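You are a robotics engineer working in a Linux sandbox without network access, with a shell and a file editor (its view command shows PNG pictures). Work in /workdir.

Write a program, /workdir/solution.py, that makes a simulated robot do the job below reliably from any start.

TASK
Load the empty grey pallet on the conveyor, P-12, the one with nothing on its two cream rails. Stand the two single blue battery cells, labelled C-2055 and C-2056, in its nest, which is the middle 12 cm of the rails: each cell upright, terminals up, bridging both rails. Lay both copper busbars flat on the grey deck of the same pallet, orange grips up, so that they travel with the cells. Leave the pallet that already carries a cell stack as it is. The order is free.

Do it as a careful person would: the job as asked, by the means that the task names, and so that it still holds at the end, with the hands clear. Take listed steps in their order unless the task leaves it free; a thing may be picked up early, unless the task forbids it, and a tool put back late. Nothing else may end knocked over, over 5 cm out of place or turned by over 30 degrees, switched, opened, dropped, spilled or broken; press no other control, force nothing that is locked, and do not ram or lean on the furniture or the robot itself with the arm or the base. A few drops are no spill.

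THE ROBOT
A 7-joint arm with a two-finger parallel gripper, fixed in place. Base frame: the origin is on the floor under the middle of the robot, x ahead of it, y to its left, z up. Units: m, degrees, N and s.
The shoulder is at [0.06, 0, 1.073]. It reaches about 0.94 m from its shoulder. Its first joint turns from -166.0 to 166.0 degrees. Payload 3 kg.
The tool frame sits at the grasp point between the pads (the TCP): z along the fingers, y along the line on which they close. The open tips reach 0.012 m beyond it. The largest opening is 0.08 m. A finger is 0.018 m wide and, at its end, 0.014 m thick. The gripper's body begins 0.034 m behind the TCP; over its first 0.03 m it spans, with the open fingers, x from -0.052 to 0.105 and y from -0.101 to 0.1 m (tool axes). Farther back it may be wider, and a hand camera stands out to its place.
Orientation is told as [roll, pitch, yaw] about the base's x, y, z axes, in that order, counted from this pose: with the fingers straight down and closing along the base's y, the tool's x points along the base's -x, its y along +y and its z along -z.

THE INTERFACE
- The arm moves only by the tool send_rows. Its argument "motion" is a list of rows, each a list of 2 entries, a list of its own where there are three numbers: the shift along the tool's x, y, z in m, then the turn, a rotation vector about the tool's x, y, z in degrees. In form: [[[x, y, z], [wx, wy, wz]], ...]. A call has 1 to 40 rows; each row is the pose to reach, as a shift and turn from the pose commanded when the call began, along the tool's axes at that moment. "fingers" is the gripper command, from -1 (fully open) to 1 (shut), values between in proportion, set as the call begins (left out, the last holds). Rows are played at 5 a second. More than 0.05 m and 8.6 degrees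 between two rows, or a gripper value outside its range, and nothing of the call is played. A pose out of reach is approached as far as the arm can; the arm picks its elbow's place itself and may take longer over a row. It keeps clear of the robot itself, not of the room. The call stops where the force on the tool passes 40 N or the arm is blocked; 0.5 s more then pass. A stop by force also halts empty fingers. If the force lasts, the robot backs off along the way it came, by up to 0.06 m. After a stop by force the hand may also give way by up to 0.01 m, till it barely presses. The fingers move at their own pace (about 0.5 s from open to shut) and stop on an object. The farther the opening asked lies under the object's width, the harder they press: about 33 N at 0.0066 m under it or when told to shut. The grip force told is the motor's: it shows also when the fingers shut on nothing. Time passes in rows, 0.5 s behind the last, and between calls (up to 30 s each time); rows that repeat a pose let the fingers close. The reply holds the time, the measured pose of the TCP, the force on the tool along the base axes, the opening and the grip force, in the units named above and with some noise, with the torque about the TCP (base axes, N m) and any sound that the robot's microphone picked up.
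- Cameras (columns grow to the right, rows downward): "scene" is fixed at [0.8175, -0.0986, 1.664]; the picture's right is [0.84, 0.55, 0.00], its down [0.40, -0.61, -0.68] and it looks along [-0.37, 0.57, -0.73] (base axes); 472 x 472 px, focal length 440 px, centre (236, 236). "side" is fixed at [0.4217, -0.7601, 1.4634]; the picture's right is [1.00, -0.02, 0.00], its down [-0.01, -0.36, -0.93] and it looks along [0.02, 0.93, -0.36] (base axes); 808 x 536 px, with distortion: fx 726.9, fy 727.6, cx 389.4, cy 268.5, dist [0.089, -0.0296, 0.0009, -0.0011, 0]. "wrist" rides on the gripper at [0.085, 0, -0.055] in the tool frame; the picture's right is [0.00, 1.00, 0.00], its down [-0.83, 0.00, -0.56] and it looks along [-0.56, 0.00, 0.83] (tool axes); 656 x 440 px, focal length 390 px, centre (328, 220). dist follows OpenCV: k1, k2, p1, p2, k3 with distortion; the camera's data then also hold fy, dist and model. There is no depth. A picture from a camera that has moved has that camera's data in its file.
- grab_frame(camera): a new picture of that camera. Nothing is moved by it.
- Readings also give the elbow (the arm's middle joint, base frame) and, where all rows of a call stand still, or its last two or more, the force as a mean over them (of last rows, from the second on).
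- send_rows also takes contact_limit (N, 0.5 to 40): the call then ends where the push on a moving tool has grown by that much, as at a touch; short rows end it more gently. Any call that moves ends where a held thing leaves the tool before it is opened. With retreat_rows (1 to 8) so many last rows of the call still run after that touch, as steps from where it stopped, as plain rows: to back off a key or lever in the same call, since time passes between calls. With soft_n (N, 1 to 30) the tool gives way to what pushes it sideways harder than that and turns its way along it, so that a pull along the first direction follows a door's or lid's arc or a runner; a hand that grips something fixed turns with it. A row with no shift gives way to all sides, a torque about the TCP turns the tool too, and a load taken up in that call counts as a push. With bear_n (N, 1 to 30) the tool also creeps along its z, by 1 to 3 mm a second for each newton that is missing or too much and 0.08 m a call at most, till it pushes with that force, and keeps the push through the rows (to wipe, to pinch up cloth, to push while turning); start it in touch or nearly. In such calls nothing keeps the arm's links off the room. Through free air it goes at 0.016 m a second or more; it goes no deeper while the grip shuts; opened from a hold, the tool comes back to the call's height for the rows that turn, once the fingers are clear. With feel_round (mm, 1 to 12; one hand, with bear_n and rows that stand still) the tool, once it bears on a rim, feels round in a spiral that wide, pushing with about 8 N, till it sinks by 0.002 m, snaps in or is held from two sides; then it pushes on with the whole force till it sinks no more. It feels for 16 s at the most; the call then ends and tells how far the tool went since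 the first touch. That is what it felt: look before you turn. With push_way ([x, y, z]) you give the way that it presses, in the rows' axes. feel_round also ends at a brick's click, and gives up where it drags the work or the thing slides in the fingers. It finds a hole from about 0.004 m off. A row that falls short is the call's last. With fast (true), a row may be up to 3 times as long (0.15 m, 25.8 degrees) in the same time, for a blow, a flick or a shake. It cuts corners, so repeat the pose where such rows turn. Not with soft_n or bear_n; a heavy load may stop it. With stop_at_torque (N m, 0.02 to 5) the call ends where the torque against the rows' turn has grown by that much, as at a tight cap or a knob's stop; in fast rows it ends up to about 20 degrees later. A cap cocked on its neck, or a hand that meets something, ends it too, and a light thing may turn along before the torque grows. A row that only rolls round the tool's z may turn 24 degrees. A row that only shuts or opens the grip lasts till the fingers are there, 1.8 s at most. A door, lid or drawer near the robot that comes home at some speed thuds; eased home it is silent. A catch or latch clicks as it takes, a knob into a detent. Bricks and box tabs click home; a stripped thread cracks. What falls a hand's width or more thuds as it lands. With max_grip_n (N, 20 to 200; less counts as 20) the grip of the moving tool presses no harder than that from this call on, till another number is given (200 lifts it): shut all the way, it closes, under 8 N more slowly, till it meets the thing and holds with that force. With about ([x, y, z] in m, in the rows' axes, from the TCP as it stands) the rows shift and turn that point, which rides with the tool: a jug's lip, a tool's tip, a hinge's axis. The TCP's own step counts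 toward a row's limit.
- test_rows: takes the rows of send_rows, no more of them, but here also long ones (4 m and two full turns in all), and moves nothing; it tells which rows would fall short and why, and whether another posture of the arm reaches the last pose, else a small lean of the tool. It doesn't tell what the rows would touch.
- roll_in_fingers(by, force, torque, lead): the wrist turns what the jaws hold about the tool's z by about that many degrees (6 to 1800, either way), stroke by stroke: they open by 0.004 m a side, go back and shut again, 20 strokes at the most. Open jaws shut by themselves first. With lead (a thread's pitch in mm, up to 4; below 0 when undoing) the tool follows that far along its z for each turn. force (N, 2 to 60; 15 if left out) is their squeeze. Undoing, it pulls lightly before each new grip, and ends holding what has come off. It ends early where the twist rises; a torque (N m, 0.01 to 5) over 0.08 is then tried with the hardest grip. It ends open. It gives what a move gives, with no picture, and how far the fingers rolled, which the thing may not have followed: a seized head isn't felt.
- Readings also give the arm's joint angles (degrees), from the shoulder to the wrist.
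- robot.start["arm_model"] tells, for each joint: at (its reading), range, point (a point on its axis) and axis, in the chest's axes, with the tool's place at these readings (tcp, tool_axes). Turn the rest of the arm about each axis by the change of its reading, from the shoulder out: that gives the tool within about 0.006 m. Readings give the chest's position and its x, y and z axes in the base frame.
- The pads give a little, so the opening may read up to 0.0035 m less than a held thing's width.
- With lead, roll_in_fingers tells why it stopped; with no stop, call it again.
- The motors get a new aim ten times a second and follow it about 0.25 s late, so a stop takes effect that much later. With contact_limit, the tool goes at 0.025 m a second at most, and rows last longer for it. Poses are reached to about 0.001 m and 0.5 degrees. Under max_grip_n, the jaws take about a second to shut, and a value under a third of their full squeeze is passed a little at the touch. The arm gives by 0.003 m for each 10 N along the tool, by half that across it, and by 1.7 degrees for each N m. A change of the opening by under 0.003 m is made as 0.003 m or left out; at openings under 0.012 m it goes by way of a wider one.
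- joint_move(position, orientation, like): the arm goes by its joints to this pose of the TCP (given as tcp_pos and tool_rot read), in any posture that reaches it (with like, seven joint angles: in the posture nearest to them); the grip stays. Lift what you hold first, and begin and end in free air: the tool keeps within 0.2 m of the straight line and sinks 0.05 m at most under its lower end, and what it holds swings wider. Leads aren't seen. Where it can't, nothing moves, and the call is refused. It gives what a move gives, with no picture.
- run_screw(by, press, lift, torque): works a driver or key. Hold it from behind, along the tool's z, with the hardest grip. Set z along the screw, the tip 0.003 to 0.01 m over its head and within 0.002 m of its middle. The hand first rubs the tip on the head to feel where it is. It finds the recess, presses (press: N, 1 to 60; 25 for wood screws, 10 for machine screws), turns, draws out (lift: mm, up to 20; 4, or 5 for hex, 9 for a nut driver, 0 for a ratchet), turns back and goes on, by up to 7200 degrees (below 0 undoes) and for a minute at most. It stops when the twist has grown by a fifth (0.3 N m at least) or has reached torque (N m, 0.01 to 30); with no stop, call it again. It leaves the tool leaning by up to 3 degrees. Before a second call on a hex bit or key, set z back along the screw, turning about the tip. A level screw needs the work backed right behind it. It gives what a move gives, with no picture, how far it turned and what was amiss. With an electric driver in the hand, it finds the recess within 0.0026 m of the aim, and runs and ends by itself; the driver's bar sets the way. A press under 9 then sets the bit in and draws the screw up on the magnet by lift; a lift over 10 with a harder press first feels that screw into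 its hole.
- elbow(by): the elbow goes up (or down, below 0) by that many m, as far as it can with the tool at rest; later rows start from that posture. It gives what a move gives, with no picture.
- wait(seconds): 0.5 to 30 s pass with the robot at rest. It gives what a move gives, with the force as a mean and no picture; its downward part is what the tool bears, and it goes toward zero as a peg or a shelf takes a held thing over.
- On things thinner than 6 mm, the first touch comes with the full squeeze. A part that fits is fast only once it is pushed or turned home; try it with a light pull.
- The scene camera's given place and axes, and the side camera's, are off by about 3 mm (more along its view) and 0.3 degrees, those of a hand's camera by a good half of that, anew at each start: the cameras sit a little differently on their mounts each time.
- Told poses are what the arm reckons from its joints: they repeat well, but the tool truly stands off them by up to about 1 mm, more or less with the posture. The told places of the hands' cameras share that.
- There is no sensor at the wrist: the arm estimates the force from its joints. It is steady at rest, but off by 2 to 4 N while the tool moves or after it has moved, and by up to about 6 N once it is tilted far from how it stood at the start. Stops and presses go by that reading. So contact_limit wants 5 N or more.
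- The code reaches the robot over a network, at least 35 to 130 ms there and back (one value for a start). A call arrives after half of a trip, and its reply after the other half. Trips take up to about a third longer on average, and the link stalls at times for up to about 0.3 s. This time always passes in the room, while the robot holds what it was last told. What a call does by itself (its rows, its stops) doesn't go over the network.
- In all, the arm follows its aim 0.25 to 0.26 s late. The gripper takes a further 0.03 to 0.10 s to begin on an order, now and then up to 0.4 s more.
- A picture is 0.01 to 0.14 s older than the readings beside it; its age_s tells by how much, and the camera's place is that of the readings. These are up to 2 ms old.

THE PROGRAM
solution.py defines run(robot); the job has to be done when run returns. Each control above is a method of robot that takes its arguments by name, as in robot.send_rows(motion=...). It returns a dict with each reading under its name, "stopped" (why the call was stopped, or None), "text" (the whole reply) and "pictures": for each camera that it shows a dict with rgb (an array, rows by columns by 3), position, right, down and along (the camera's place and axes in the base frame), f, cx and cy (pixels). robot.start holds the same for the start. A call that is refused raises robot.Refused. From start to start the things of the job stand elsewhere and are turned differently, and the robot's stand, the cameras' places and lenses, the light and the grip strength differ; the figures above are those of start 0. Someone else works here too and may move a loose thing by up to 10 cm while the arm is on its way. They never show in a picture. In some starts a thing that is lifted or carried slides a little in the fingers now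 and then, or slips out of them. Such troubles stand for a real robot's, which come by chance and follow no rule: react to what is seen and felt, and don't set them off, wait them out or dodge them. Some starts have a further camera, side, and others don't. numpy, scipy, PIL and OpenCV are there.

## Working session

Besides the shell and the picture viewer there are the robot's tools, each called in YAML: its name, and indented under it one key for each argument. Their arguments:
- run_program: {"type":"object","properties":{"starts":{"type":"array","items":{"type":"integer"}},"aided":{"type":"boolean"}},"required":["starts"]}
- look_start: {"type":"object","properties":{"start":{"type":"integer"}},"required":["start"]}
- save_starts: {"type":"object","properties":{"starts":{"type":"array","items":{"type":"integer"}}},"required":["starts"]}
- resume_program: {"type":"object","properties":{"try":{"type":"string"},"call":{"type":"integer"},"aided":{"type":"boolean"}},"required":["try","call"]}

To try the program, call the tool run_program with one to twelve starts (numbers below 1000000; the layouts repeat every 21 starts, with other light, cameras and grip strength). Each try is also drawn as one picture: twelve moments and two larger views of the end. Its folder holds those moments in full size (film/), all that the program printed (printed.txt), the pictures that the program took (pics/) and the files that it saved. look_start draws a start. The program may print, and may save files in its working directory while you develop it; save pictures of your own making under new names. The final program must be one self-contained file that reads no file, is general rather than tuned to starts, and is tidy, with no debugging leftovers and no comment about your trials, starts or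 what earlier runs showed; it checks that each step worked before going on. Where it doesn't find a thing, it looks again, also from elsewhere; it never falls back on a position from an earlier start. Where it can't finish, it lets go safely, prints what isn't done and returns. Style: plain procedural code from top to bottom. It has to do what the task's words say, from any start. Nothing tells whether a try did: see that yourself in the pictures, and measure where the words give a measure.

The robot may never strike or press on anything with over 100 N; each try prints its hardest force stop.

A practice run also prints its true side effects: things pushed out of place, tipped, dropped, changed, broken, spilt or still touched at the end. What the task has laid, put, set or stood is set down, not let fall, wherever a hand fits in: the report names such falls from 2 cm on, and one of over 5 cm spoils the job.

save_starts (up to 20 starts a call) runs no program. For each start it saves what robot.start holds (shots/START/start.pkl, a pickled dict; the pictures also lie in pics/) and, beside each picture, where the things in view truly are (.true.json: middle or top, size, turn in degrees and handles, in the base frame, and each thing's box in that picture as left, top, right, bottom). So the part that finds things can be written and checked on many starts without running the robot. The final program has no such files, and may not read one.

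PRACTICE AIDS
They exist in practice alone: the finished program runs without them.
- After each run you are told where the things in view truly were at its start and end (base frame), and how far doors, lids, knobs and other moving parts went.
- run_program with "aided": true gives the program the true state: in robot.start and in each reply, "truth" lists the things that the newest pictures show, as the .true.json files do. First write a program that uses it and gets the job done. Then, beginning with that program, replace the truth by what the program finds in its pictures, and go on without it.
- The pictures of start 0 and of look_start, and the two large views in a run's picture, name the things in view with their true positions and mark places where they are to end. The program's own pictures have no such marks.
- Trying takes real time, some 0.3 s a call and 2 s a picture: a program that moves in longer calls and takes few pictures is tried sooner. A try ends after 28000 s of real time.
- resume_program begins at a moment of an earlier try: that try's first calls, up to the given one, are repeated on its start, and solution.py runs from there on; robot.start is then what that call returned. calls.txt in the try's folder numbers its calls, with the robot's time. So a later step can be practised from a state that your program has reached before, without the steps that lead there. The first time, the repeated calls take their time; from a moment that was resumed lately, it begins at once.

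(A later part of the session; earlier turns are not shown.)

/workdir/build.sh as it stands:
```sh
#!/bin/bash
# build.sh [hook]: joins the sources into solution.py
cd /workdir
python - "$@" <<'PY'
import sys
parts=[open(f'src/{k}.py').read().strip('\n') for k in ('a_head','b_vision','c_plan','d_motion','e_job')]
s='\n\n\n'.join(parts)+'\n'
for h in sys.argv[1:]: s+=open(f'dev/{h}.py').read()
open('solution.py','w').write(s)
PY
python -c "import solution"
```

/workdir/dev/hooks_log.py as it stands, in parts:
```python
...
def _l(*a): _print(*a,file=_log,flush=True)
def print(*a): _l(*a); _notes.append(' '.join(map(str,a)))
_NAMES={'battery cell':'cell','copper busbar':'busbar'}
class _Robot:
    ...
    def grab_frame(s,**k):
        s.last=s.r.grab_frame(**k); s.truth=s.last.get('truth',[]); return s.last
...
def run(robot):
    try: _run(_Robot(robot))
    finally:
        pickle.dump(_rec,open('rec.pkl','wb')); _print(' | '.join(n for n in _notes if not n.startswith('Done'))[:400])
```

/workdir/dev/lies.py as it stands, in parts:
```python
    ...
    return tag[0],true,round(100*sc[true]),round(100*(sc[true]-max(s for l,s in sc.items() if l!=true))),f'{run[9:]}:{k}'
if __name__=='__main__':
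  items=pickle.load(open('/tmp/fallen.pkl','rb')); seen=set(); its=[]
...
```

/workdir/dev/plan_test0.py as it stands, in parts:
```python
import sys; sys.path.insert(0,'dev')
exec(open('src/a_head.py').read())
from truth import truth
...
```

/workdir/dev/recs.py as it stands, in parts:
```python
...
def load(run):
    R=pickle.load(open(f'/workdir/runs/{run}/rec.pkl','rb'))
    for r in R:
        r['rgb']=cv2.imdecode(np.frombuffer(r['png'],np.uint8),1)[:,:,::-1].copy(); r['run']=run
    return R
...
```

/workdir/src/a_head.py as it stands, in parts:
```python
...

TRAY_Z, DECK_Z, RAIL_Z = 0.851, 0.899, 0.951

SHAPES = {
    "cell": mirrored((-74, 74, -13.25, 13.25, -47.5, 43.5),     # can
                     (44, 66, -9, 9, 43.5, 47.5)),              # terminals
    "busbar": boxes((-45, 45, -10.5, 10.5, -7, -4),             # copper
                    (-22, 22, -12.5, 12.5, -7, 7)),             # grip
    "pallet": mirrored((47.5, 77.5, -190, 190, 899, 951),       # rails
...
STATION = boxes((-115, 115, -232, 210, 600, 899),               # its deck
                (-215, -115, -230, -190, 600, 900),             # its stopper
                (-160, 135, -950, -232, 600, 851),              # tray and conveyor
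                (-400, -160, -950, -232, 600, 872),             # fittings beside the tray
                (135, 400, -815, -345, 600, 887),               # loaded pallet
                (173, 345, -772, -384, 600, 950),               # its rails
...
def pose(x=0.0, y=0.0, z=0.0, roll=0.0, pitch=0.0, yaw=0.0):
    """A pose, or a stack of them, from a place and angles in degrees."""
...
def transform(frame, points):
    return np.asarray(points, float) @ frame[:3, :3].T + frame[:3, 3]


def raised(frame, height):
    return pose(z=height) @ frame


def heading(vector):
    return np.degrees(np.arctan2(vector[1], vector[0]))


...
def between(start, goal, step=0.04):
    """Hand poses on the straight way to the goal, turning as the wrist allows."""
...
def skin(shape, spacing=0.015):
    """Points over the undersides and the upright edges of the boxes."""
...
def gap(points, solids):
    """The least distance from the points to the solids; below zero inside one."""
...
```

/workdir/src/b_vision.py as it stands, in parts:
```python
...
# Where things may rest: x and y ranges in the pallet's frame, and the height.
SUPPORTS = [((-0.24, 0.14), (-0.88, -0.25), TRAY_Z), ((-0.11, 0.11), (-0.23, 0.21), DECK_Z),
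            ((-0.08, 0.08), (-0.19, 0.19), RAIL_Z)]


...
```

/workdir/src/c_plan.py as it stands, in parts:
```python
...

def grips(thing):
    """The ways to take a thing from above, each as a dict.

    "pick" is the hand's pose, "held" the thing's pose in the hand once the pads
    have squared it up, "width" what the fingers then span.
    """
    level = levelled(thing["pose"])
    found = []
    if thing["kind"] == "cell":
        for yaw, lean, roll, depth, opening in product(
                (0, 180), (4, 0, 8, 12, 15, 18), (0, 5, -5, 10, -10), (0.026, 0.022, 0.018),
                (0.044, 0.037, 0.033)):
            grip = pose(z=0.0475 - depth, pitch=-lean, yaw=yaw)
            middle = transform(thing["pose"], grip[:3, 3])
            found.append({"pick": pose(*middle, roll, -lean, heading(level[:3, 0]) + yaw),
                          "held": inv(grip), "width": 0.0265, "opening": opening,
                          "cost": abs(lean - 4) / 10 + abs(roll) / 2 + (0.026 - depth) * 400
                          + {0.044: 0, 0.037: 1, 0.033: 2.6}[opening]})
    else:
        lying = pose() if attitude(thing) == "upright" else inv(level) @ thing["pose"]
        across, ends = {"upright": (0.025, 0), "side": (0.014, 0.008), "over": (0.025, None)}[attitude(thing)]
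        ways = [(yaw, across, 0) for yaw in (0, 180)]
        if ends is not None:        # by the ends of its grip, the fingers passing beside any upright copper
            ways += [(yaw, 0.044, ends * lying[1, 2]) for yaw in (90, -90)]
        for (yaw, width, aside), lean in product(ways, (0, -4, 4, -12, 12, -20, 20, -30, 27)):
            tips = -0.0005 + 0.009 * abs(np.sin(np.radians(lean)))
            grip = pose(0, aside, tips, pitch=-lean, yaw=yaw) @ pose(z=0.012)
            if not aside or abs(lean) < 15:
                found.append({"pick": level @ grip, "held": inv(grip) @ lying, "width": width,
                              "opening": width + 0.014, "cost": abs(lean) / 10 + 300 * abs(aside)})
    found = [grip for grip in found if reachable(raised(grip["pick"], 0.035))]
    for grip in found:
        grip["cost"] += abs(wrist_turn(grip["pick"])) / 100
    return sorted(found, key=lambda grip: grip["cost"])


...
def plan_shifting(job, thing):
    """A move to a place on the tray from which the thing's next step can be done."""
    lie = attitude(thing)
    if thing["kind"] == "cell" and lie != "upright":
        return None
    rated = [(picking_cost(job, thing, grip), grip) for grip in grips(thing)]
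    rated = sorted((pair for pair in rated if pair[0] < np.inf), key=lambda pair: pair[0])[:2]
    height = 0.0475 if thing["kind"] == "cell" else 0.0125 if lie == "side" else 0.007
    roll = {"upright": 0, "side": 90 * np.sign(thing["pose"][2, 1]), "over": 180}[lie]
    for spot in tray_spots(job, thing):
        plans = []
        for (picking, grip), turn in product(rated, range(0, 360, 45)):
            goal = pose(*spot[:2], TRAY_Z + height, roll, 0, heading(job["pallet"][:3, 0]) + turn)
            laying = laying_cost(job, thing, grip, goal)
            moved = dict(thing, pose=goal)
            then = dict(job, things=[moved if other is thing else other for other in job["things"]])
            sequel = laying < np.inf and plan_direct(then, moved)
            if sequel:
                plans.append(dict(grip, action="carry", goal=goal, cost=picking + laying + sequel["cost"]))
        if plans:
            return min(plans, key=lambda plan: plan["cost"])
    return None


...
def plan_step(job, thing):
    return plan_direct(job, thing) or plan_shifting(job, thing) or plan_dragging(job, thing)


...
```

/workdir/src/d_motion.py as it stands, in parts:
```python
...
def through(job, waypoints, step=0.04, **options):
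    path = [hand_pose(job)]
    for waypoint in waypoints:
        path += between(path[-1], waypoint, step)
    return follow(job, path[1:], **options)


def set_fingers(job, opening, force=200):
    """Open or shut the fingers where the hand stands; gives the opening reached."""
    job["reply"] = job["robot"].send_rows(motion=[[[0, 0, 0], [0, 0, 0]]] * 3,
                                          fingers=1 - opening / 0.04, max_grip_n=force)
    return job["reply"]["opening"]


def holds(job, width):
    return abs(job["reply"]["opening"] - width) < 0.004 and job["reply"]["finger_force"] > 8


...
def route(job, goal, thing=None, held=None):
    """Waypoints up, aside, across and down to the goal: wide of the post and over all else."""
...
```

run_program:
  starts: [200,201,202,203,204,205,206,207,208,209,210,211]

```text
start 200: the program ran to its end; ended at 207 s after 87 calls; force stops 0; side effects: none; picture: runs/029_start200/film.png
truly, at the start (base frame, m): copper busbar middle [0.733, 0.155, 0.858], turned 136.0 degrees; workpiece pallet middle [0.303, 0.697, 0.916], turned 45.0 degrees; copper busbar middle [0.789, 0.259, 0.858], turned -13.0 degrees; battery cell middle [0.648, 0.354, 0.898], turned -144.0 degrees; pallet P-12 nest top [0.297, 0.703, 0.951], turned 45.0 degrees; battery cell middle [0.702, 0.295, 0.898], turned -137.0 degrees
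truly, at the end (base frame, m): copper busbar middle [0.405, 0.632, 0.906], turned 135.0 degrees; workpiece pallet middle [0.303, 0.697, 0.916], turned 45.0 degrees; copper busbar middle [0.394, 0.58, 0.906], turned -45.0 degrees; battery cell middle [0.274, 0.727, 0.998], turned -135.0 degrees; pallet P-12 nest top [0.297, 0.703, 0.951], turned 45.0 degrees; battery cell middle [0.322, 0.679, 0.998], turned -135.0 degrees
Done: 2 of 2 cells stand in the nest.
Done: 2 of 2 busbars lie on the deck.

start 201: the program ran to its end; ended at 295 s after 116 calls; force stops 0; side effects: none; picture: runs/029_start201/film.png
truly, at the start (base frame, m): copper busbar middle [0.765, 0.024, 0.858], turned -82.0 degrees; workpiece pallet middle [0.339, 0.52, 0.916], turned 45.0 degrees; copper busbar middle [0.874, 0.066, 0.859], turned 168.0 degrees; battery cell middle [0.635, 0.154, 0.9], turned 39.0 degrees; pallet P-12 nest top [0.332, 0.526, 0.951], turned 45.0 degrees; battery cell middle [0.733, 0.141, 0.9], turned 27.0 degrees
truly, at the end (base frame, m): copper busbar middle [0.453, 0.425, 0.906], turned -45.0 degrees; workpiece pallet middle [0.339, 0.52, 0.916], turned 45.0 degrees; copper busbar middle [0.431, 0.403, 0.906], turned 136.0 degrees; battery cell middle [0.357, 0.5, 0.998], turned 45.0 degrees; pallet P-12 nest top [0.332, 0.526, 0.951], turned 45.0 degrees; battery cell middle [0.309, 0.548, 0.998], turned 45.0 degrees
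The busbar is not in the fingers.
Done: 2 of 2 cells stand in the nest.
Done: 2 of 2 busbars lie on the deck.

start 202: the program ran to its end; ended at 205 s after 84 calls; force stops 0; side effects: none; picture: runs/029_start202/film.png
truly, at the start (base frame, m): copper busbar middle [0.683, -0.481, 0.859], turned 46.0 degrees; workpiece pallet middle [0.757, 0.228, 0.916], turned 0.0 degrees; copper busbar middle [0.753, -0.395, 0.858], turned -169.0 degrees; battery cell middle [0.737, -0.243, 0.898], turned -166.0 degrees; pallet P-12 nest top [0.757, 0.237, 0.951], turned 0.0 degrees; battery cell middle [0.8, -0.3, 0.9], turned 0.0 degrees
truly, at the end (base frame, m): copper busbar middle [0.77, 0.084, 0.906], turned 90.0 degrees; workpiece pallet middle [0.757, 0.228, 0.916], turned 0.0 degrees; copper busbar middle [0.741, 0.084, 0.906], turned -90.0 degrees; battery cell middle [0.757, 0.204, 0.998], turned 180.0 degrees; pallet P-12 nest top [0.757, 0.237, 0.951], turned 0.0 degrees; battery cell middle [0.757, 0.272, 0.998], turned 0.0 degrees
Done: 2 of 2 cells stand in the nest.
Done: 2 of 2 busbars lie on the deck.

start 203: the program ran to its end; ended at 217 s after 87 calls; force stops 0; side effects: none; picture: runs/029_start203/film.png
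truly, at the start (base frame, m): copper busbar middle [0.782, 0.238, 0.858], turned -162.0 degrees; workpiece pallet middle [0.339, 0.732, 0.916], turned 45.0 degrees; copper busbar middle [0.729, 0.319, 0.858], turned 153.0 degrees; battery cell middle [0.627, 0.401, 0.9], turned 45.0 degrees; pallet P-12 nest top [0.332, 0.738, 0.951], turned 45.0 degrees; battery cell middle [0.775, 0.375, 0.899], turned -51.0 degrees
truly, at the end (base frame, m): copper busbar middle [0.429, 0.615, 0.906], turned 135.0 degrees; workpiece pallet middle [0.339, 0.732, 0.916], turned 45.0 degrees; copper busbar middle [0.452, 0.638, 0.906], turned 135.0 degrees; battery cell middle [0.31, 0.762, 0.998], turned 45.0 degrees; pallet P-12 nest top [0.332, 0.738, 0.951], turned 45.0 degrees; battery cell middle [0.358, 0.713, 0.998], turned 45.0 degrees
Done: 2 of 2 cells stand in the nest.
Done: 2 of 2 busbars lie on the deck.

start 204: the program ran to its end; ended at 296 s after 117 calls; force stops 0; side effects: none; picture: runs/029_start204/film.png
truly, at the start (base frame, m): copper busbar middle [0.762, 0.042, 0.859], turned 124.0 degrees; workpiece pallet middle [0.339, 0.59, 0.916], turned 45.0 degrees; copper busbar middle [0.884, 0.111, 0.859], turned 178.0 degrees; battery cell middle [0.803, 0.181, 0.9], turned -160.0 degrees; pallet P-12 nest top [0.332, 0.597, 0.951], turned 45.0 degrees; battery cell middle [0.668, 0.296, 0.9], turned 14.0 degrees
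truly, at the end (base frame, m): copper busbar middle [0.452, 0.496, 0.906], turned 135.0 degrees; workpiece pallet middle [0.339, 0.59, 0.916], turned 45.0 degrees; copper busbar middle [0.43, 0.475, 0.906], turned 135.0 degrees; battery cell middle [0.31, 0.619, 0.998], turned -135.0 degrees; pallet P-12 nest top [0.332, 0.597, 0.951], turned 45.0 degrees; battery cell middle [0.358, 0.571, 0.998], turned 45.0 degrees
The busbar is not in the fingers.
Done: 2 of 2 cells stand in the nest.
Done: 2 of 2 busbars lie on the deck.

start 205: the program ran to its end; ended at 810 s after 274 calls; force stops 0; side effects: busbar was dropped, not set down; copper busbar was let fall 11 cm into its place; picture: runs/029_start205/film.png
truly, at the start (base frame, m): copper busbar middle [0.645, -0.423, 0.859], turned 33.0 degrees; workpiece pallet middle [0.707, 0.278, 0.916], turned 0.0 degrees; copper busbar middle [0.791, -0.44, 0.86], turned 133.0 degrees; battery cell middle [0.78, -0.195, 0.9], turned -70.0 degrees; pallet P-12 nest top [0.707, 0.287, 0.951], turned 0.0 degrees; battery cell middle [0.736, -0.304, 0.9], turned 5.0 degrees
truly, at the end (base frame, m): copper busbar middle [0.701, -0.018, 0.822], turned 40.0 degrees; workpiece pallet middle [0.707, 0.278, 0.916], turned 0.0 degrees; copper busbar middle [0.791, -0.44, 0.86], turned 133.0 degrees; battery cell middle [0.706, 0.254, 0.998], turned 0.0 degrees; pallet P-12 nest top [0.707, 0.287, 0.951], turned 0.0 degrees; battery cell middle [0.707, 0.322, 0.998], turned 0.0 degrees
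The busbar is not in the fingers.
The busbar is not where it was seen.
The busbar is not where it was seen.
The busbar is not where it was seen.
The busbar is not where it was seen.
The busbar is not where it was seen.
The busbar is not where it was seen.
The hand met something on its way down to the busbar.
The busbar is not where it was seen.
The busbar is not where it was seen.
Done: 2 of 2 cells stand in the nest.
Not done: 0 of 2 busbars lie on the deck.

start 206: the program ran to its end; ended at 203 s after 85 calls; force stops 0; side effects: none; picture: runs/029_start206/film.png
truly, at the start (base frame, m): copper busbar middle [0.712, 0.244, 0.858], turned 140.0 degrees; workpiece pallet middle [0.339, 0.732, 0.916], turned 45.0 degrees; copper busbar middle [0.744, 0.32, 0.858], turned 119.0 degrees; battery cell middle [0.673, 0.461, 0.9], turned -133.0 degrees; pallet P-12 nest top [0.332, 0.738, 0.951], turned 45.0 degrees; battery cell middle [0.817, 0.319, 0.898], turned -45.0 degrees
truly, at the end (base frame, m): copper busbar middle [0.427, 0.617, 0.906], turned 135.0 degrees; workpiece pallet middle [0.339, 0.732, 0.916], turned 45.0 degrees; copper busbar middle [0.45, 0.639, 0.906], turned 135.0 degrees; battery cell middle [0.307, 0.762, 0.998], turned -135.0 degrees; pallet P-12 nest top [0.332, 0.738, 0.951], turned 45.0 degrees; battery cell middle [0.356, 0.714, 0.998], turned 45.0 degrees
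Done: 2 of 2 cells stand in the nest.
Done: 2 of 2 busbars lie on the deck.

start 207: the program ran to its end; ended at 238 s after 100 calls; force stops 0; side effects: none; picture: runs/029_start207/film.png
truly, at the start (base frame, m): copper busbar middle [0.82, 0.059, 0.858], turned -145.0 degrees; workpiece pallet middle [0.339, 0.59, 0.916], turned 45.0 degrees; copper busbar middle [0.836, 0.16, 0.858], turned -49.0 degrees; battery cell middle [0.657, 0.262, 0.898], turned 45.0 degrees; pallet P-12 nest top [0.332, 0.597, 0.951], turned 45.0 degrees; battery cell middle [0.672, 0.171, 0.9], turned -130.0 degrees
truly, at the end (base frame, m): copper busbar middle [0.43, 0.475, 0.906], turned -45.0 degrees; workpiece pallet middle [0.339, 0.59, 0.916], turned 45.0 degrees; copper busbar middle [0.451, 0.497, 0.906], turned -45.0 degrees; battery cell middle [0.308, 0.62, 0.998], turned 45.0 degrees; pallet P-12 nest top [0.332, 0.597, 0.951], turned 45.0 degrees; battery cell middle [0.357, 0.572, 0.998], turned -135.0 degrees
The busbar is not in the fingers.
Done: 2 of 2 cells stand in the nest.
Done: 2 of 2 busbars lie on the deck.

start 208: the program ran to its end; ended at 272 s after 106 calls; force stops 0; side effects: none; picture: runs/029_start208/film.png
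truly, at the start (base frame, m): copper busbar middle [0.663, -0.403, 0.858], turned 99.0 degrees; workpiece pallet middle [0.707, 0.278, 0.916], turned 0.0 degrees; copper busbar middle [0.75, -0.341, 0.858], turned 75.0 degrees; battery cell middle [0.672, -0.16, 0.9], turned 0.0 degrees; pallet P-12 nest top [0.707, 0.287, 0.951], turned 0.0 degrees; battery cell middle [0.713, -0.236, 0.9], turned 165.0 degrees
truly, at the end (base frame, m): copper busbar middle [0.689, 0.132, 0.906], turned 90.0 degrees; workpiece pallet middle [0.707, 0.278, 0.916], turned 0.0 degrees; copper busbar middle [0.721, 0.133, 0.906], turned 90.0 degrees; battery cell middle [0.708, 0.253, 0.998], turned 0.0 degrees; pallet P-12 nest top [0.707, 0.287, 0.951], turned 0.0 degrees; battery cell middle [0.707, 0.321, 0.998], turned 180.0 degrees
The busbar is not in the fingers.
Done: 2 of 2 cells stand in the nest.
Done: 2 of 2 busbars lie on the deck.

start 209: the program ran to its end; ended at 361 s after 141 calls; force stops 0; side effects: none; picture: runs/029_start209/film.png
truly, at the start (base frame, m): copper busbar middle [0.769, -0.344, 0.858], turned 77.0 degrees; workpiece pallet middle [0.757, 0.278, 0.916], turned 0.0 degrees; copper busbar middle [0.681, -0.389, 0.859], turned 64.0 degrees; battery cell middle [0.661, -0.257, 0.9], turned 124.0 degrees; pallet P-12 nest top [0.757, 0.287, 0.951], turned 0.0 degrees; battery cell middle [0.811, -0.182, 0.9], turned -129.0 degrees
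truly, at the end (base frame, m): copper busbar middle [0.738, 0.132, 0.906], turned 89.0 degrees; workpiece pallet middle [0.757, 0.278, 0.916], turned 0.0 degrees; copper busbar middle [0.77, 0.131, 0.906], turned 90.0 degrees; battery cell middle [0.756, 0.319, 0.998], turned 180.0 degrees; pallet P-12 nest top [0.757, 0.287, 0.951], turned 0.0 degrees; battery cell middle [0.757, 0.251, 0.998], turned 180.0 degrees
The cell is not in the fingers.
The busbar is not in the fingers.
The busbar is not in the fingers.
The busbar is not in the fingers.
Done: 2 of 2 cells stand in the nest.
Done: 2 of 2 busbars lie on the deck.

start 210: the program ran to its end; ended at 209 s after 84 calls; force stops 0; side effects: none; picture: runs/029_start210/film.png
truly, at the start (base frame, m): copper busbar middle [0.687, 0.194, 0.859], turned -149.0 degrees; workpiece pallet middle [0.268, 0.732, 0.916], turned 45.0 degrees; copper busbar middle [0.784, 0.323, 0.86], turned -85.0 degrees; battery cell middle [0.58, 0.367, 0.9], turned -126.0 degrees; pallet P-12 nest top [0.262, 0.738, 0.951], turned 45.0 degrees; battery cell middle [0.661, 0.35, 0.9], turned -137.0 degrees
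truly, at the end (base frame, m): copper busbar middle [0.38, 0.636, 0.906], turned -45.0 degrees; workpiece pallet middle [0.268, 0.732, 0.916], turned 45.0 degrees; copper busbar middle [0.356, 0.612, 0.906], turned -45.0 degrees; battery cell middle [0.286, 0.713, 0.998], turned -135.0 degrees; pallet P-12 nest top [0.262, 0.738, 0.951], turned 45.0 degrees; battery cell middle [0.239, 0.761, 0.998], turned -135.0 degrees
Done: 2 of 2 cells stand in the nest.
Done: 2 of 2 busbars lie on the deck.

start 211: the program ran to its end; ended at 292 s after 116 calls; force stops 0; side effects: none; picture: runs/029_start211/film.png
truly, at the start (base frame, m): copper busbar middle [0.772, -0.487, 0.858], turned -6.0 degrees; workpiece pallet middle [0.757, 0.228, 0.916], turned 0.0 degrees; copper busbar middle [0.682, -0.388, 0.859], turned 131.0 degrees; battery cell middle [0.776, -0.218, 0.9], turned -168.0 degrees; pallet P-12 nest top [0.757, 0.237, 0.951], turned 0.0 degrees; battery cell middle [0.772, -0.287, 0.9], turned -7.0 degrees
truly, at the end (base frame, m): copper busbar middle [0.738, 0.083, 0.906], turned 91.0 degrees; workpiece pallet middle [0.757, 0.228, 0.916], turned 0.0 degrees; copper busbar middle [0.771, 0.082, 0.906], turned 90.0 degrees; battery cell middle [0.758, 0.271, 0.998], turned -180.0 degrees; pallet P-12 nest top [0.757, 0.237, 0.951], turned 0.0 degrees; battery cell middle [0.758, 0.202, 0.998], turned 0.0 degrees
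The busbar is not in the fingers.
Done: 2 of 2 cells stand in the nest.
Done: 2 of 2 busbars lie on the deck.
```

View /workdir/runs/029_start205/film.png

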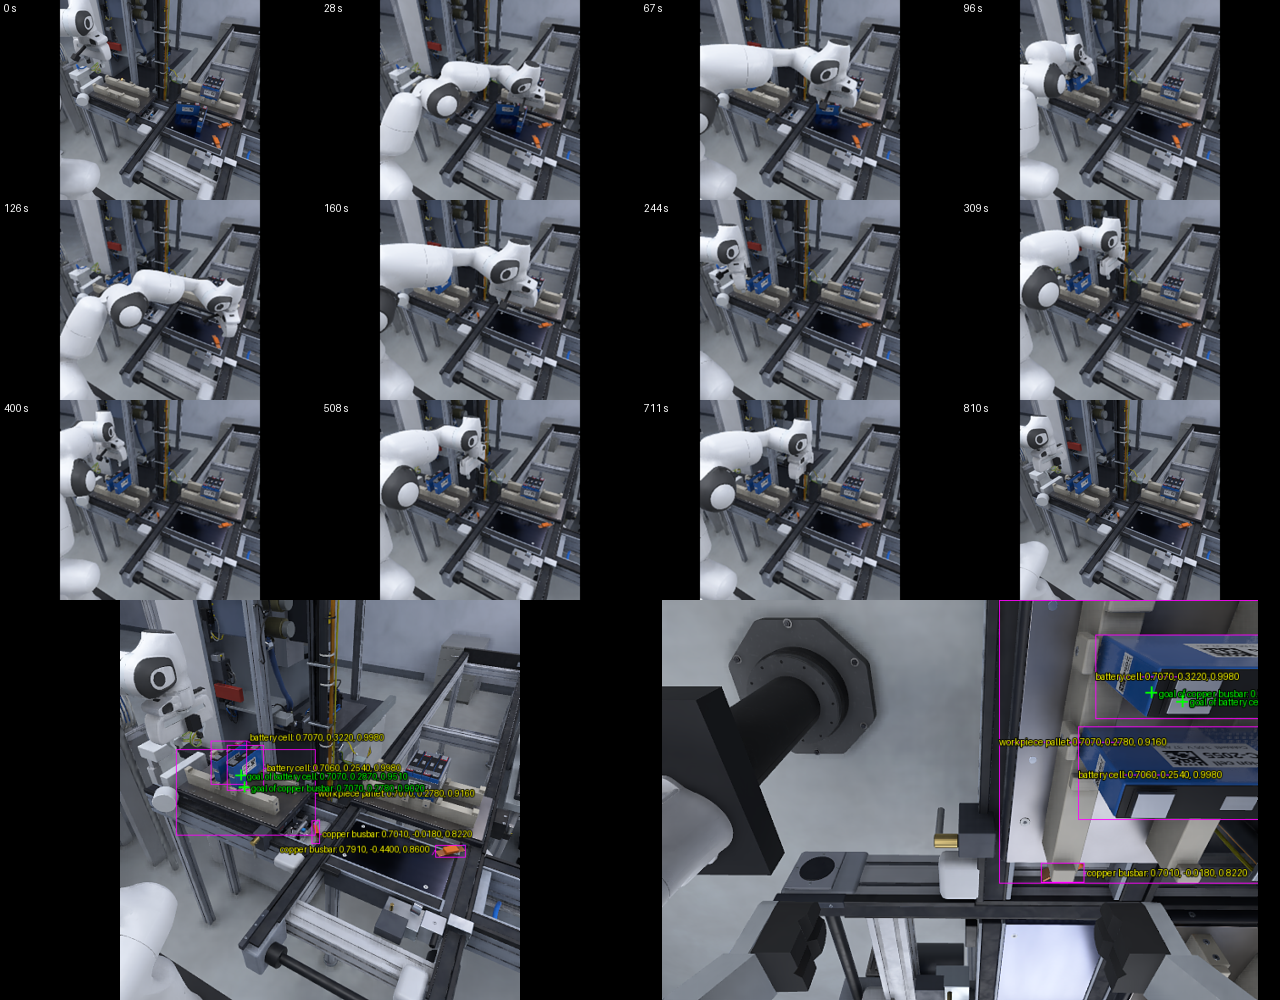

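```bash
cd /workdir && ls runs/029_start205 runs/029_start205/pics | head -30; ls runs/029_start205/pics | wc -l; sed -n 38,70p runs/029_start205/calls.txt | cut -c1-200
```

```text
runs/029_start205:
calls.txt
film
film.png
pics
printed.txt
solution.py

runs/029_start205/pics:
000_scene.json
000_scene.png
000_side.json
000_side.png
000_wrist.json
000_wrist.png
001_scene.json
001_scene.png
003_wrist.json
003_wrist.png
006_wrist.json
006_wrist.png
008_wrist.json
008_wrist.png
011_wrist.json
011_wrist.png
014_wrist.json
014_wrist.png
020_wrist.json
020_wrist.png
023_wrist.json
176
38 87.4 s grab_frame
39 90.5 s send_rows
40 90.6 s grab_frame
41 96.3 s send_rows
42 97.3 s send_rows
43 97.4 s grab_frame
44 99.5 s send_rows
45 102.3 s send_rows
46 103.7 s send_rows
47 105.7 s send_rows
48 108.0 s send_rows
49 109.6 s send_rows
50 109.7 s grab_frame
51 117.4 s send_rows
52 117.5 s grab_frame
53 125.9 s send_rows
54 126.0 s grab_frame
55 128.7 s send_rows
56 132.1 s send_rows
57 134.5 s send_rows
58 136.4 s send_rows
59 138.3 s send_rows
60 142.6 s send_rows
61 144.0 s send_rows
62 145.8 s send_rows
63 149.0 s send_rows
64 151.8 s send_rows
65 151.9 s grab_frame
66 160.3 s send_rows
67 160.4 s grab_frame
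68 166.7 s send_rows
69 170.5 s send_rows
70 170.6 s grab_frame
```

```bash
cd /workdir && ls runs/029_start205/pics | grep png | tr '\n' ' '; python - <<'E'
import json,glob
for f in sorted(glob.glob('runs/029_start205/pics/*_wrist.json'))[14:45]:
    d=json.load(open(f)); print(f[-14:-11],[round(x,3) for x in d['position']],[round(x,2) for x in d['right']])
E
```

```text
000_scene.png 000_side.png 000_wrist.png 001_scene.png 003_wrist.png 006_wrist.png 008_wrist.png 011_wrist.png 014_wrist.png 020_wrist.png 023_wrist.png 027_wrist.png 036_wrist.png 039_wrist.png 043_wrist.png 050_wrist.png 052_wrist.png 056_wrist.png 065_wrist.png 068_wrist.png 071_wrist.png 085_wrist.png 088_wrist.png 092_wrist.png 096_wrist.png 098_wrist.png 101_wrist.png 104_wrist.png 107_wrist.png 110_wrist.png 114_wrist.png 116_wrist.png 120_wrist.png 126_wrist.png 129_wrist.png 133_wrist.png 137_wrist.png 140_wrist.png 143_wrist.png 145_wrist.png 148_wrist.png 151_wrist.png 154_wrist.png 158_wrist.png 160_wrist.png 163_wrist.png 169_wrist.png 172_wrist.png 176_wrist.png 179_wrist.png 183_wrist.png 185_wrist.png 188_wrist.png 194_wrist.png 197_wrist.png 201_wrist.png 204_wrist.png 207_wrist.png 210_wrist.png 213_wrist.png 219_wrist.png 222_wrist.png 225_wrist.png 228_wrist.png 232_wrist.png 234_wrist.png 237_wrist.png 243_wrist.png 254_wrist.png 258_wrist.png 262_wrist.png 265_wrist.png 267_wrist.png 271_wrist.png 277_wrist.png 280_wrist.png 283_wrist.png 287_wrist.png 290_wrist.png 292_wrist.png 295_wrist.png 301_wrist.png 304_wrist.png 307_wrist.png 310_wrist.png 313_wrist.png 316_wrist.png 320_wrist.png 056 [0.62, 0.256, 1.095] [0.0, 1.0, 0.01]
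065 [0.58, 0.272, 1.226] [0.01, 1.0, -0.0]
068 [0.441, -0.279, 1.208] [0.0, 1.0, 0.0]
071 [0.602, -0.349, 1.025] [0.84, 0.54, 0.0]
085 [0.58, 0.271, 1.225] [0.01, 1.0, 0.0]
088 [0.444, -0.28, 1.208] [0.01, 1.0, -0.0]
092 [0.657, 0.016, 1.226] [1.0, -0.0, 0.0]
096 [0.646, -0.474, 1.226] [-1.0, 0.01, -0.0]
098 [0.667, -0.095, 1.225] [-1.0, 0.0, -0.0]
101 [0.631, -0.08, 1.03] [-0.65, 0.76, 0.0]
104 [0.58, 0.271, 1.225] [0.01, 1.0, 0.0]
107 [0.442, -0.279, 1.206] [0.0, 1.0, 0.0]
110 [0.659, 0.015, 1.225] [1.0, -0.01, 0.01]
114 [0.647, -0.475, 1.226] [-1.0, 0.0, -0.0]
116 [0.669, -0.095, 1.225] [-1.0, 0.0, 0.0]
120 [0.537, 0.381, 1.226] [1.0, -0.0, 0.0]
126 [0.641, -0.072, 1.037] [-0.65, 0.76, 0.0]
129 [0.58, 0.271, 1.225] [0.01, 1.0, 0.0]
133 [0.441, -0.279, 1.207] [0.01, 1.0, 0.0]
137 [0.657, 0.016, 1.224] [1.0, -0.0, 0.0]
140 [0.645, -0.475, 1.226] [-1.0, 0.01, -0.0]
143 [0.669, -0.094, 1.224] [-1.0, 0.0, 0.0]
145 [0.623, -0.087, 1.026] [-0.65, 0.76, -0.0]
148 [0.58, 0.271, 1.227] [0.01, 1.0, 0.0]
151 [0.443, -0.28, 1.206] [0.01, 1.0, 0.0]
154 [0.658, 0.016, 1.226] [1.0, -0.0, 0.0]
158 [0.646, -0.474, 1.225] [-1.0, 0.01, 0.01]
160 [0.666, -0.095, 1.227] [-1.0, 0.0, -0.0]
163 [0.536, 0.38, 1.226] [1.0, -0.01, -0.0]
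169 [0.606, -0.1, 1.011] [-0.64, 0.77, 0.0]
172 [0.579, 0.271, 1.224] [0.01, 1.0, -0.0]
```

```bash
cd /workdir && python - <<'E'
from PIL import Image
ims=[Image.open(f'runs/029_start205/pics/{k}_wrist.png') for k in ('092','098','101','169')]
W=Image.new('RGB',(1312,880))
for i,m in enumerate(ims): W.paste(m,((i%2)*656,(i//2)*440))
W.save('/tmp/gap205.png')
E
```

```text
(no output)
```

View /tmp/gap205.png

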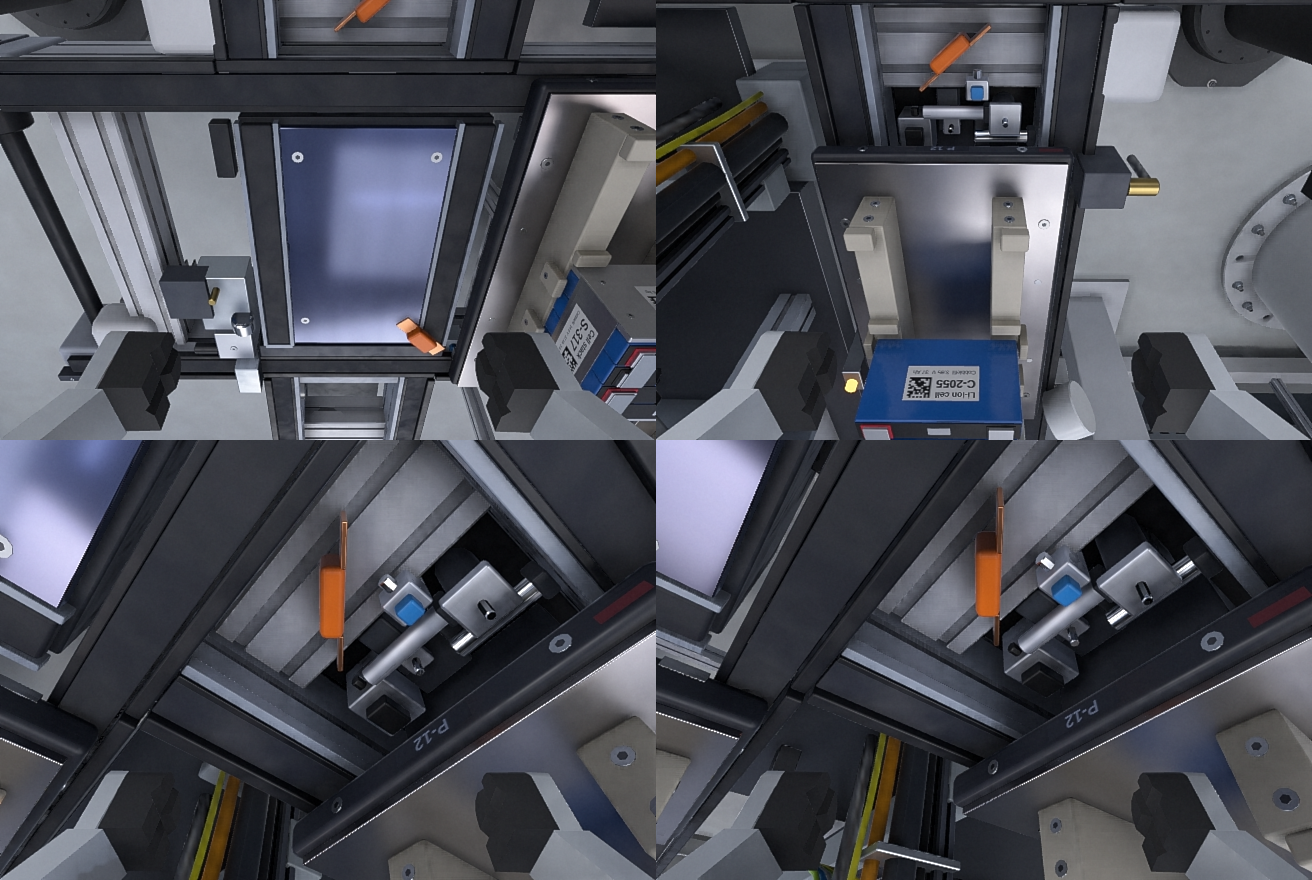

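```bash
cd /workdir && cat > dev/ortho.py <<'E'
import sys,json,numpy as np,cv2
sys.path.insert(0,'.')
from PIL import Image
exec(open('src/a_head.py').read())
def load(run,k):
    d=json.load(open(f'runs/{run}/pics/{k}_wrist.json')); d['rgb']=np.array(Image.open(f'runs/{run}/pics/{k}_wrist.png').convert('RGB')); return d
def ortho(d,P,z,xr,yr,s=2.0):
    xs=np.arange(xr[0],xr[1],1/s); ys=np.arange(yr[1],yr[0],-1/s); X,Y=np.meshgrid(xs,ys)
    p=transform(P,np.dstack([X/1000,Y/1000,np.full_like(X,z)]).reshape(-1,3))-d['position']
    q=p@np.array([d['right'],d['down'],d['along']]).T
    u=(q[:,0]/q[:,2]*d['f']+d['cx']-.5).reshape(X.shape).astype('f4'); v=(q[:,1]/q[:,2]*d['f']+d['cy']-.5).reshape(X.shape).astype('f4')
    im=cv2.remap((255*(d['rgb']/255)**0.7).astype('u1'),u,v,cv2.INTER_CUBIC)
    for x in range(-200,201,20):
        c=int((x-xr[0])*s); cv2.line(im,(c,0),(c,8),(0,255,0),1)
        if x%40==0: cv2.putText(im,str(x),(c-12,20),0,.35,(0,255,0),1)
    for y in range(-900,300,20):
        r=int((yr[1]-y)*s); cv2.line(im,(0,r),(8,r),(0,255,0),1); cv2.putText(im,str(y),(10,r+4),0,.35,(0,255,0),1)
        for x in range(-200,201,20): cv2.circle(im,(int((x-xr[0])*s),r),1,(255,255,0),-1)
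    return im
if __name__=='__main__':
    P=pose(0.707,0.287); R='029_start205'
    rows=[np.hstack([ortho(load(R,k),P,z,(-150,150),(-410,-210)) for k in ('098','101')]) for z in (0.81,0.851)]
    Image.fromarray(np.vstack(rows)).save('/tmp/o.png')
E
python dev/ortho.py
```

```text
(no output)
```

View /tmp/o.png

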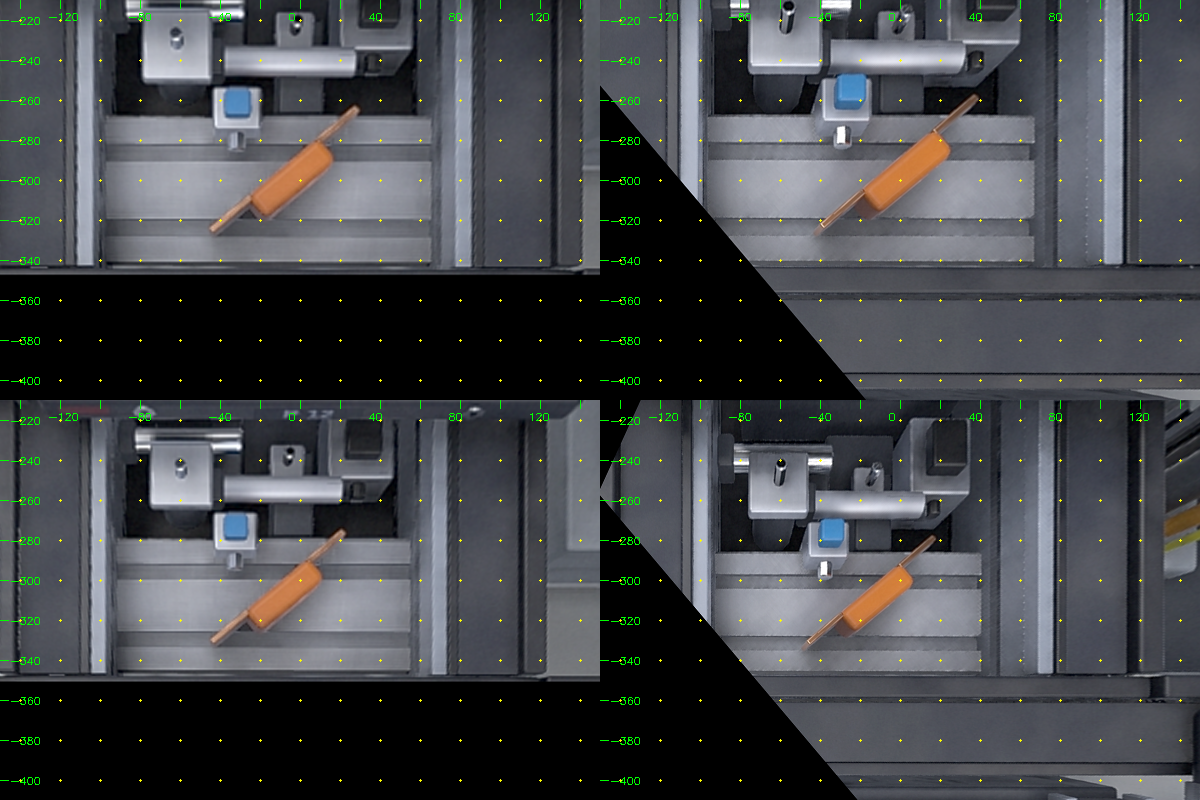

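```bash
cd /workdir && python - <<'E'
def sub(f,a,b):
    s=open(f).read(); assert s.count(a)==1,(f,a,s.count(a)); open(f,'w').write(s.replace(a,b))
sub('src/a_head.py','''TRAY_Z, DECK_Z, RAIL_Z = 0.851, 0.899, 0.951''','''WELL_Z, TRAY_Z, DECK_Z, RAIL_Z = 0.81, 0.851, 0.899, 0.951''')
sub('src/a_head.py','''                (-160, 135, -950, -232, 600, 851),              # tray and conveyor
''','''                (-160, 135, -950, -344, 600, 851),              # tray
                (-160, -97, -344, -232, 600, 851),              # near and far belt
                (65, 135, -344, -232, 600, 851),
                (-97, 65, -344, -260, 600, 810),                # the well between them
                (-44, -20, -288, -260, 600, 843),               # sensor in the well
                (-97, 65, -260, -232, 600, 851),                # fittings behind it
''')
sub('src/b_vision.py','''SUPPORTS = [((-0.24, 0.14), (-0.88, -0.25), TRAY_Z), ((-0.11, 0.11), (-0.23, 0.21), DECK_Z),
            ((-0.08, 0.08), (-0.19, 0.19), RAIL_Z)]
''','''SUPPORTS = [((-0.09, 0.06), (-0.34, -0.26), WELL_Z), ((-0.24, 0.14), (-0.88, -0.24), TRAY_Z),
            ((-0.11, 0.11), (-0.23, 0.21), DECK_Z), ((-0.08, 0.08), (-0.19, 0.19), RAIL_Z)]
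''')
sub('src/c_plan.py','''def grips(thing):
    """The ways to take a thing from above, each as a dict.

    "pick" is the hand's pose, "held" the thing's pose in the hand once the pads
    have squared it up, "width" what the fingers then span.
    """''','''def grips(thing, skews=(0,)):
    """The ways to take a thing from above, each as a dict.

    "pick" is the hand's pose, "held" the thing's pose in the hand once the pads
    have squared it up, "width" what the fingers then span. A busbar may be
    taken across its sides with the hand askew by the angles given.
    """''')
sub('src/c_plan.py','''        ways = [(yaw, across, 0) for yaw in (0, 180)]
        if ends is not None:        # by the ends of its grip, the fingers passing beside any upright copper
            ways += [(yaw, 0.044, ends * lying[1, 2]) for yaw in (90, -90)]
        for (yaw, width, aside), lean in product(ways, (0, -4, 4, -12, 12, -20, 20, -30, 27)):
            tips = -0.0005 + 0.009 * abs(np.sin(np.radians(lean)))
            grip = pose(0, aside, tips, pitch=-lean, yaw=yaw) @ pose(z=0.012)
            if not aside or abs(lean) < 15:
                found.append({"pick": level @ grip, "held": inv(grip) @ lying, "width": width,
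                              "opening": width + 0.014, "cost": abs(lean) / 10 + 300 * abs(aside)})
''','''        ways = [(yaw, skew, across, 0) for yaw, skew in product((0, 180), skews)]
        if ends is not None:        # by the ends of its grip, the fingers passing beside any upright copper
            ways += [(yaw, 0, 0.044, ends * lying[1, 2]) for yaw in (90, -90)]
        for (yaw, skew, width, aside), lean in product(ways, (0, -4, 4, -12, 12, -20, 20, -30, 27)):
            tips = -0.0005 + 0.009 * abs(np.sin(np.radians(lean)))
            grip = pose(0, aside, tips, pitch=-lean, yaw=yaw) @ pose(z=0.012)
            span = (width + 0.018 * abs(np.sin(np.radians(skew)))) / np.cos(np.radians(skew))
            if not aside or abs(lean) < 15:
                found.append({"pick": level @ pose(yaw=skew) @ grip, "held": inv(grip) @ lying,
                              "width": width, "opening": span + 0.014,
                              "cost": abs(lean) / 10 + 300 * abs(aside) + abs(skew) / 3})
''')
sub('src/c_plan.py','''for grip in grips(thing)]
    rated''','''for grip in grips(thing, range(-45, 46, 15))]
    rated''')
E
./build.sh; cat > dev/well_test.py <<'E'
import sys,time,collections
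for k in ('a_head','c_plan','d_motion'): exec(open(f'src/{k}.py').read())
rng=np.random.default_rng(0)
for P in (pose(0.707,0.287),pose(0.332,0.738,yaw=45)):
  for lie,(roll,h) in {'upright':(0,.007),'side':(90,.0125),'over':(180,.007)}.items():
    out=[]
    while len(out)<14:
        x,y,yaw=rng.uniform(-.05,.03),rng.uniform(-.335,-.275),rng.uniform(-180,180)
        t={'kind':'busbar','pose':P@pose(x,y,WELL_Z+h+.0002,roll,0,yaw)}
        if gap(transform(t['pose'],skin(SHAPES['busbar'],.004)),[(P,STATION)])<0: continue
        job={'pallet':P,'failed':[],'laid':[],'things':[t]+[{'kind':'cell','pose':P@pose(0,s,.9985)} for s in (.034,-.034)]}
        p=plan_step(job,t)
        s='NONE' if not p else p['action'][0]+'%d/%d'%(p['width']*1000,p['opening']*1000)
        out.append('%d,%d,%d:%s'%(x*1000,y*1000,(yaw+90)%180-90,s))
    print(lie,' '.join(out))
E
OMP_NUM_THREADS=1 python dev/well_test.py
```

```text
upright 0,-318,14:c44/57 -26,-309,10:c44/57 0,-311,-1:c44/57 -22,-309,-12:c44/57 -45,-312,-25:NONE -3,-323,9:c44/57 -35,-311,22:c44/57 14,-305,-4:NONE -21,-309,14:c44/57 -40,-310,0:c44/57 17,-309,-7:NONE -44,-306,-25:NONE -16,-299,44:c25/67 10,-308,31:NONE
side 7,-296,40:NONE -44,-320,26:c14/51 -29,-330,6:c44/57 -3,-323,-8:c44/57 -41,-307,-37:c14/40 -8,-309,14:c44/57 -36,-299,-14:c44/57 -36,-300,12:c44/57 3,-289,39:NONE 0,-310,41:c14/40 -20,-300,22:c44/57 -21,-300,10:c44/57 -5,-311,44:c14/40 -6,-298,39:NONE
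over 7,-305,0:NONE 19,-316,2:NONE 3,-300,46:c25/67 2,-293,31:NONE -24,-312,-2:NONE 10,-308,-6:NONE 7,-311,0:NONE 18,-327,6:NONE -35,-306,-2:NONE -4,-313,-15:NONE -21,-300,1:NONE 1,-314,21:NONE 8,-301,25:NONE -4,-303,40:c25/67
upright 20,-304,-43:NONE -29,-316,21:c44/57 13,-308,14:NONE 19,-313,-24:NONE 16,-306,19:NONE -2,-302,3:c44/57 17,-317,7:NONE 12,-317,20:NONE 2,-298,11:c44/57 -46,-300,-27:NONE 8,-319,-2:c44/57 -49,-303,-45:NONE -4,-317,-11:c44/57 -14,-303,45:c25/67
side -28,-326,-11:c44/57 -14,-310,32:c14/51 -27,-310,2:c44/57 -20,-299,56:c14/40 -46,-295,-11:NONE 28,-300,47:NONE -49,-310,-23:NONE -24,-331,-1:c44/57 -38,-323,5:c44/57 13,-306,19:NONE 23,-299,35:NONE -3,-322,-10:c44/57 3,-292,15:c44/57 -36,-303,-15:c44/57
over -40,-312,2:NONE 10,-304,7:NONE -24,-318,-5:NONE -4,-303,36:c25/67 12,-308,-10:NONE 8,-301,8:NONE -12,-313,8:NONE -1,-312,3:NONE -14,-318,-1:NONE -42,-305,-18:NONE -23,-306,9:NONE -15,-310,30:c25/67 16,-308,18:NONE -37,-311,0:NONE
```

```bash
cd /workdir && for d in runs/02[2-5]_start*; do grep "left the" $d/log.txt | sed -E 's/.*\[ *([-0-9.e+]+) +([-0-9.e+]+) +([-0-9.e+]+) *\] \[.*/\1 \2 \3/' | tr -d '.' | paste -s -d';' | sed "s/^/${d##*start}: /"; done | grep -v ': $' | paste -s -d'|' | fold -w 200
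```

```text
103: 7 -523 1056;-48 -592 940|104: -75 -677 940|105: 7 -557 988;11 -155 987|106: 13 -154 971|110: -80 -655 945|111: -59 -731 997;-30 -506 931|113: -42 -433 988;-89 -703 982|116: -3 -575 991;-80 -695 9
88;-25 -554 895;12 -526 935;1000e+00 -3580e+02 1033e+03|117: 9 -556 1023;-51 -660 964;-26 -530 950;6 -574 897|120: 41 -628 990;-86 -696 1025|124: 31 -463 953|126: -36 -487 1056|129: -6 -536 1004|130: 
-70 -672 978|132: -25 -525 1030|133: 9 -360 1055;-54 -567 953|134: 76 -568 990;76 -570 948;-85 -703 951;-24 -490 900
```

```bash
cd /workdir && cat > dev/hooks_drop.py <<'E'

_DROPS={'busbar':3,'cell':0}; _YR=(-0.36,-0.2); _rng=np.random.default_rng(); _carry=carry; _drops=[]
def carry(job,thing,plan):
    L=inv(job['pallet'])
    if not _DROPS[thing['kind']] or (L@plan['goal'])[1,3]<-0.3 or (L@thing['pose'])[1,3]>-0.38: return _carry(job,thing,plan)
    set_fingers(job,0)
    if not holds(job,plan['width']): return False
    W=route(job,raised(plan['goal']@inv(plan['held']),0.025),thing,plan['held'])
    y=_rng.uniform(*_YR); path=[h for h in between(W[1],W[2],0.004)+between(W[2],W[3],0.004) if (L@h)[1,3]<y]
    h=raised(path[-1],0.008)@pose(roll=_rng.uniform(-4,4),pitch=_rng.uniform(-15,15)*(thing['kind']=='busbar'))
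    if not through(job,[W[0],W[1],h],0.03): return False
    _DROPS[thing['kind']]-=1
    set_fingers(job,0.07); job['reply']=job['robot'].r.wait(seconds=1.0)
    R=job['robot']; R.grab_frame(camera='scene'); T=R.truth; R.grab_frame(camera='wrist'); T=T+R.truth
    T=[x for x in T if _NAMES.get(x['name'])==thing['kind'] and norm(np.array(x['centre'][:2])-h[:2,3])<0.13]
    s='DROP %s %s ->'%(thing['kind'][0],((L@h)[:3,3]*1000).round().astype(int).tolist())
    if T:
        x=min(T,key=lambda x:norm(np.array(x['centre'][:2])-h[:2,3])); s+=' %s y%d t%d'%((transform(L,x['centre'])*1000).round().astype(int).tolist(),x['yaw']-heading(job['pallet'][:3,0]),x['tilt'])
    _l(s,'t=',job['reply']['t']); _print(s)
    return False
MOST_SETBACKS=4
E
python - <<'E'
def sub(f,a,b):
    s=open(f).read(); assert s.count(a)==1,(f,a,s.count(a)); open(f,'w').write(s.replace(a,b))
sub('/workdir/dev/hooks_drop.py',"""    _l(s,'t=',job['reply']['t']); _print(s)
    return False""","""    _l(s,'t=',job['reply']['t']); _print(s)
    return True""")
sub('/workdir/dev/hooks_log.py',"""_print(' | '.join(n for n in _notes if not n.startswith('Done'))[:400])""","""_print(' | '.join(n.replace('The ','').replace(' is not in the fingers.',' lost').replace(' is not where it was seen.',' unseen').replace('hand met something on its way down to the','met') for n in _notes if not n.startswith('Done'))[:300])""")
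E
./build.sh hooks_log hooks_drop
```

```text
(no output)
```

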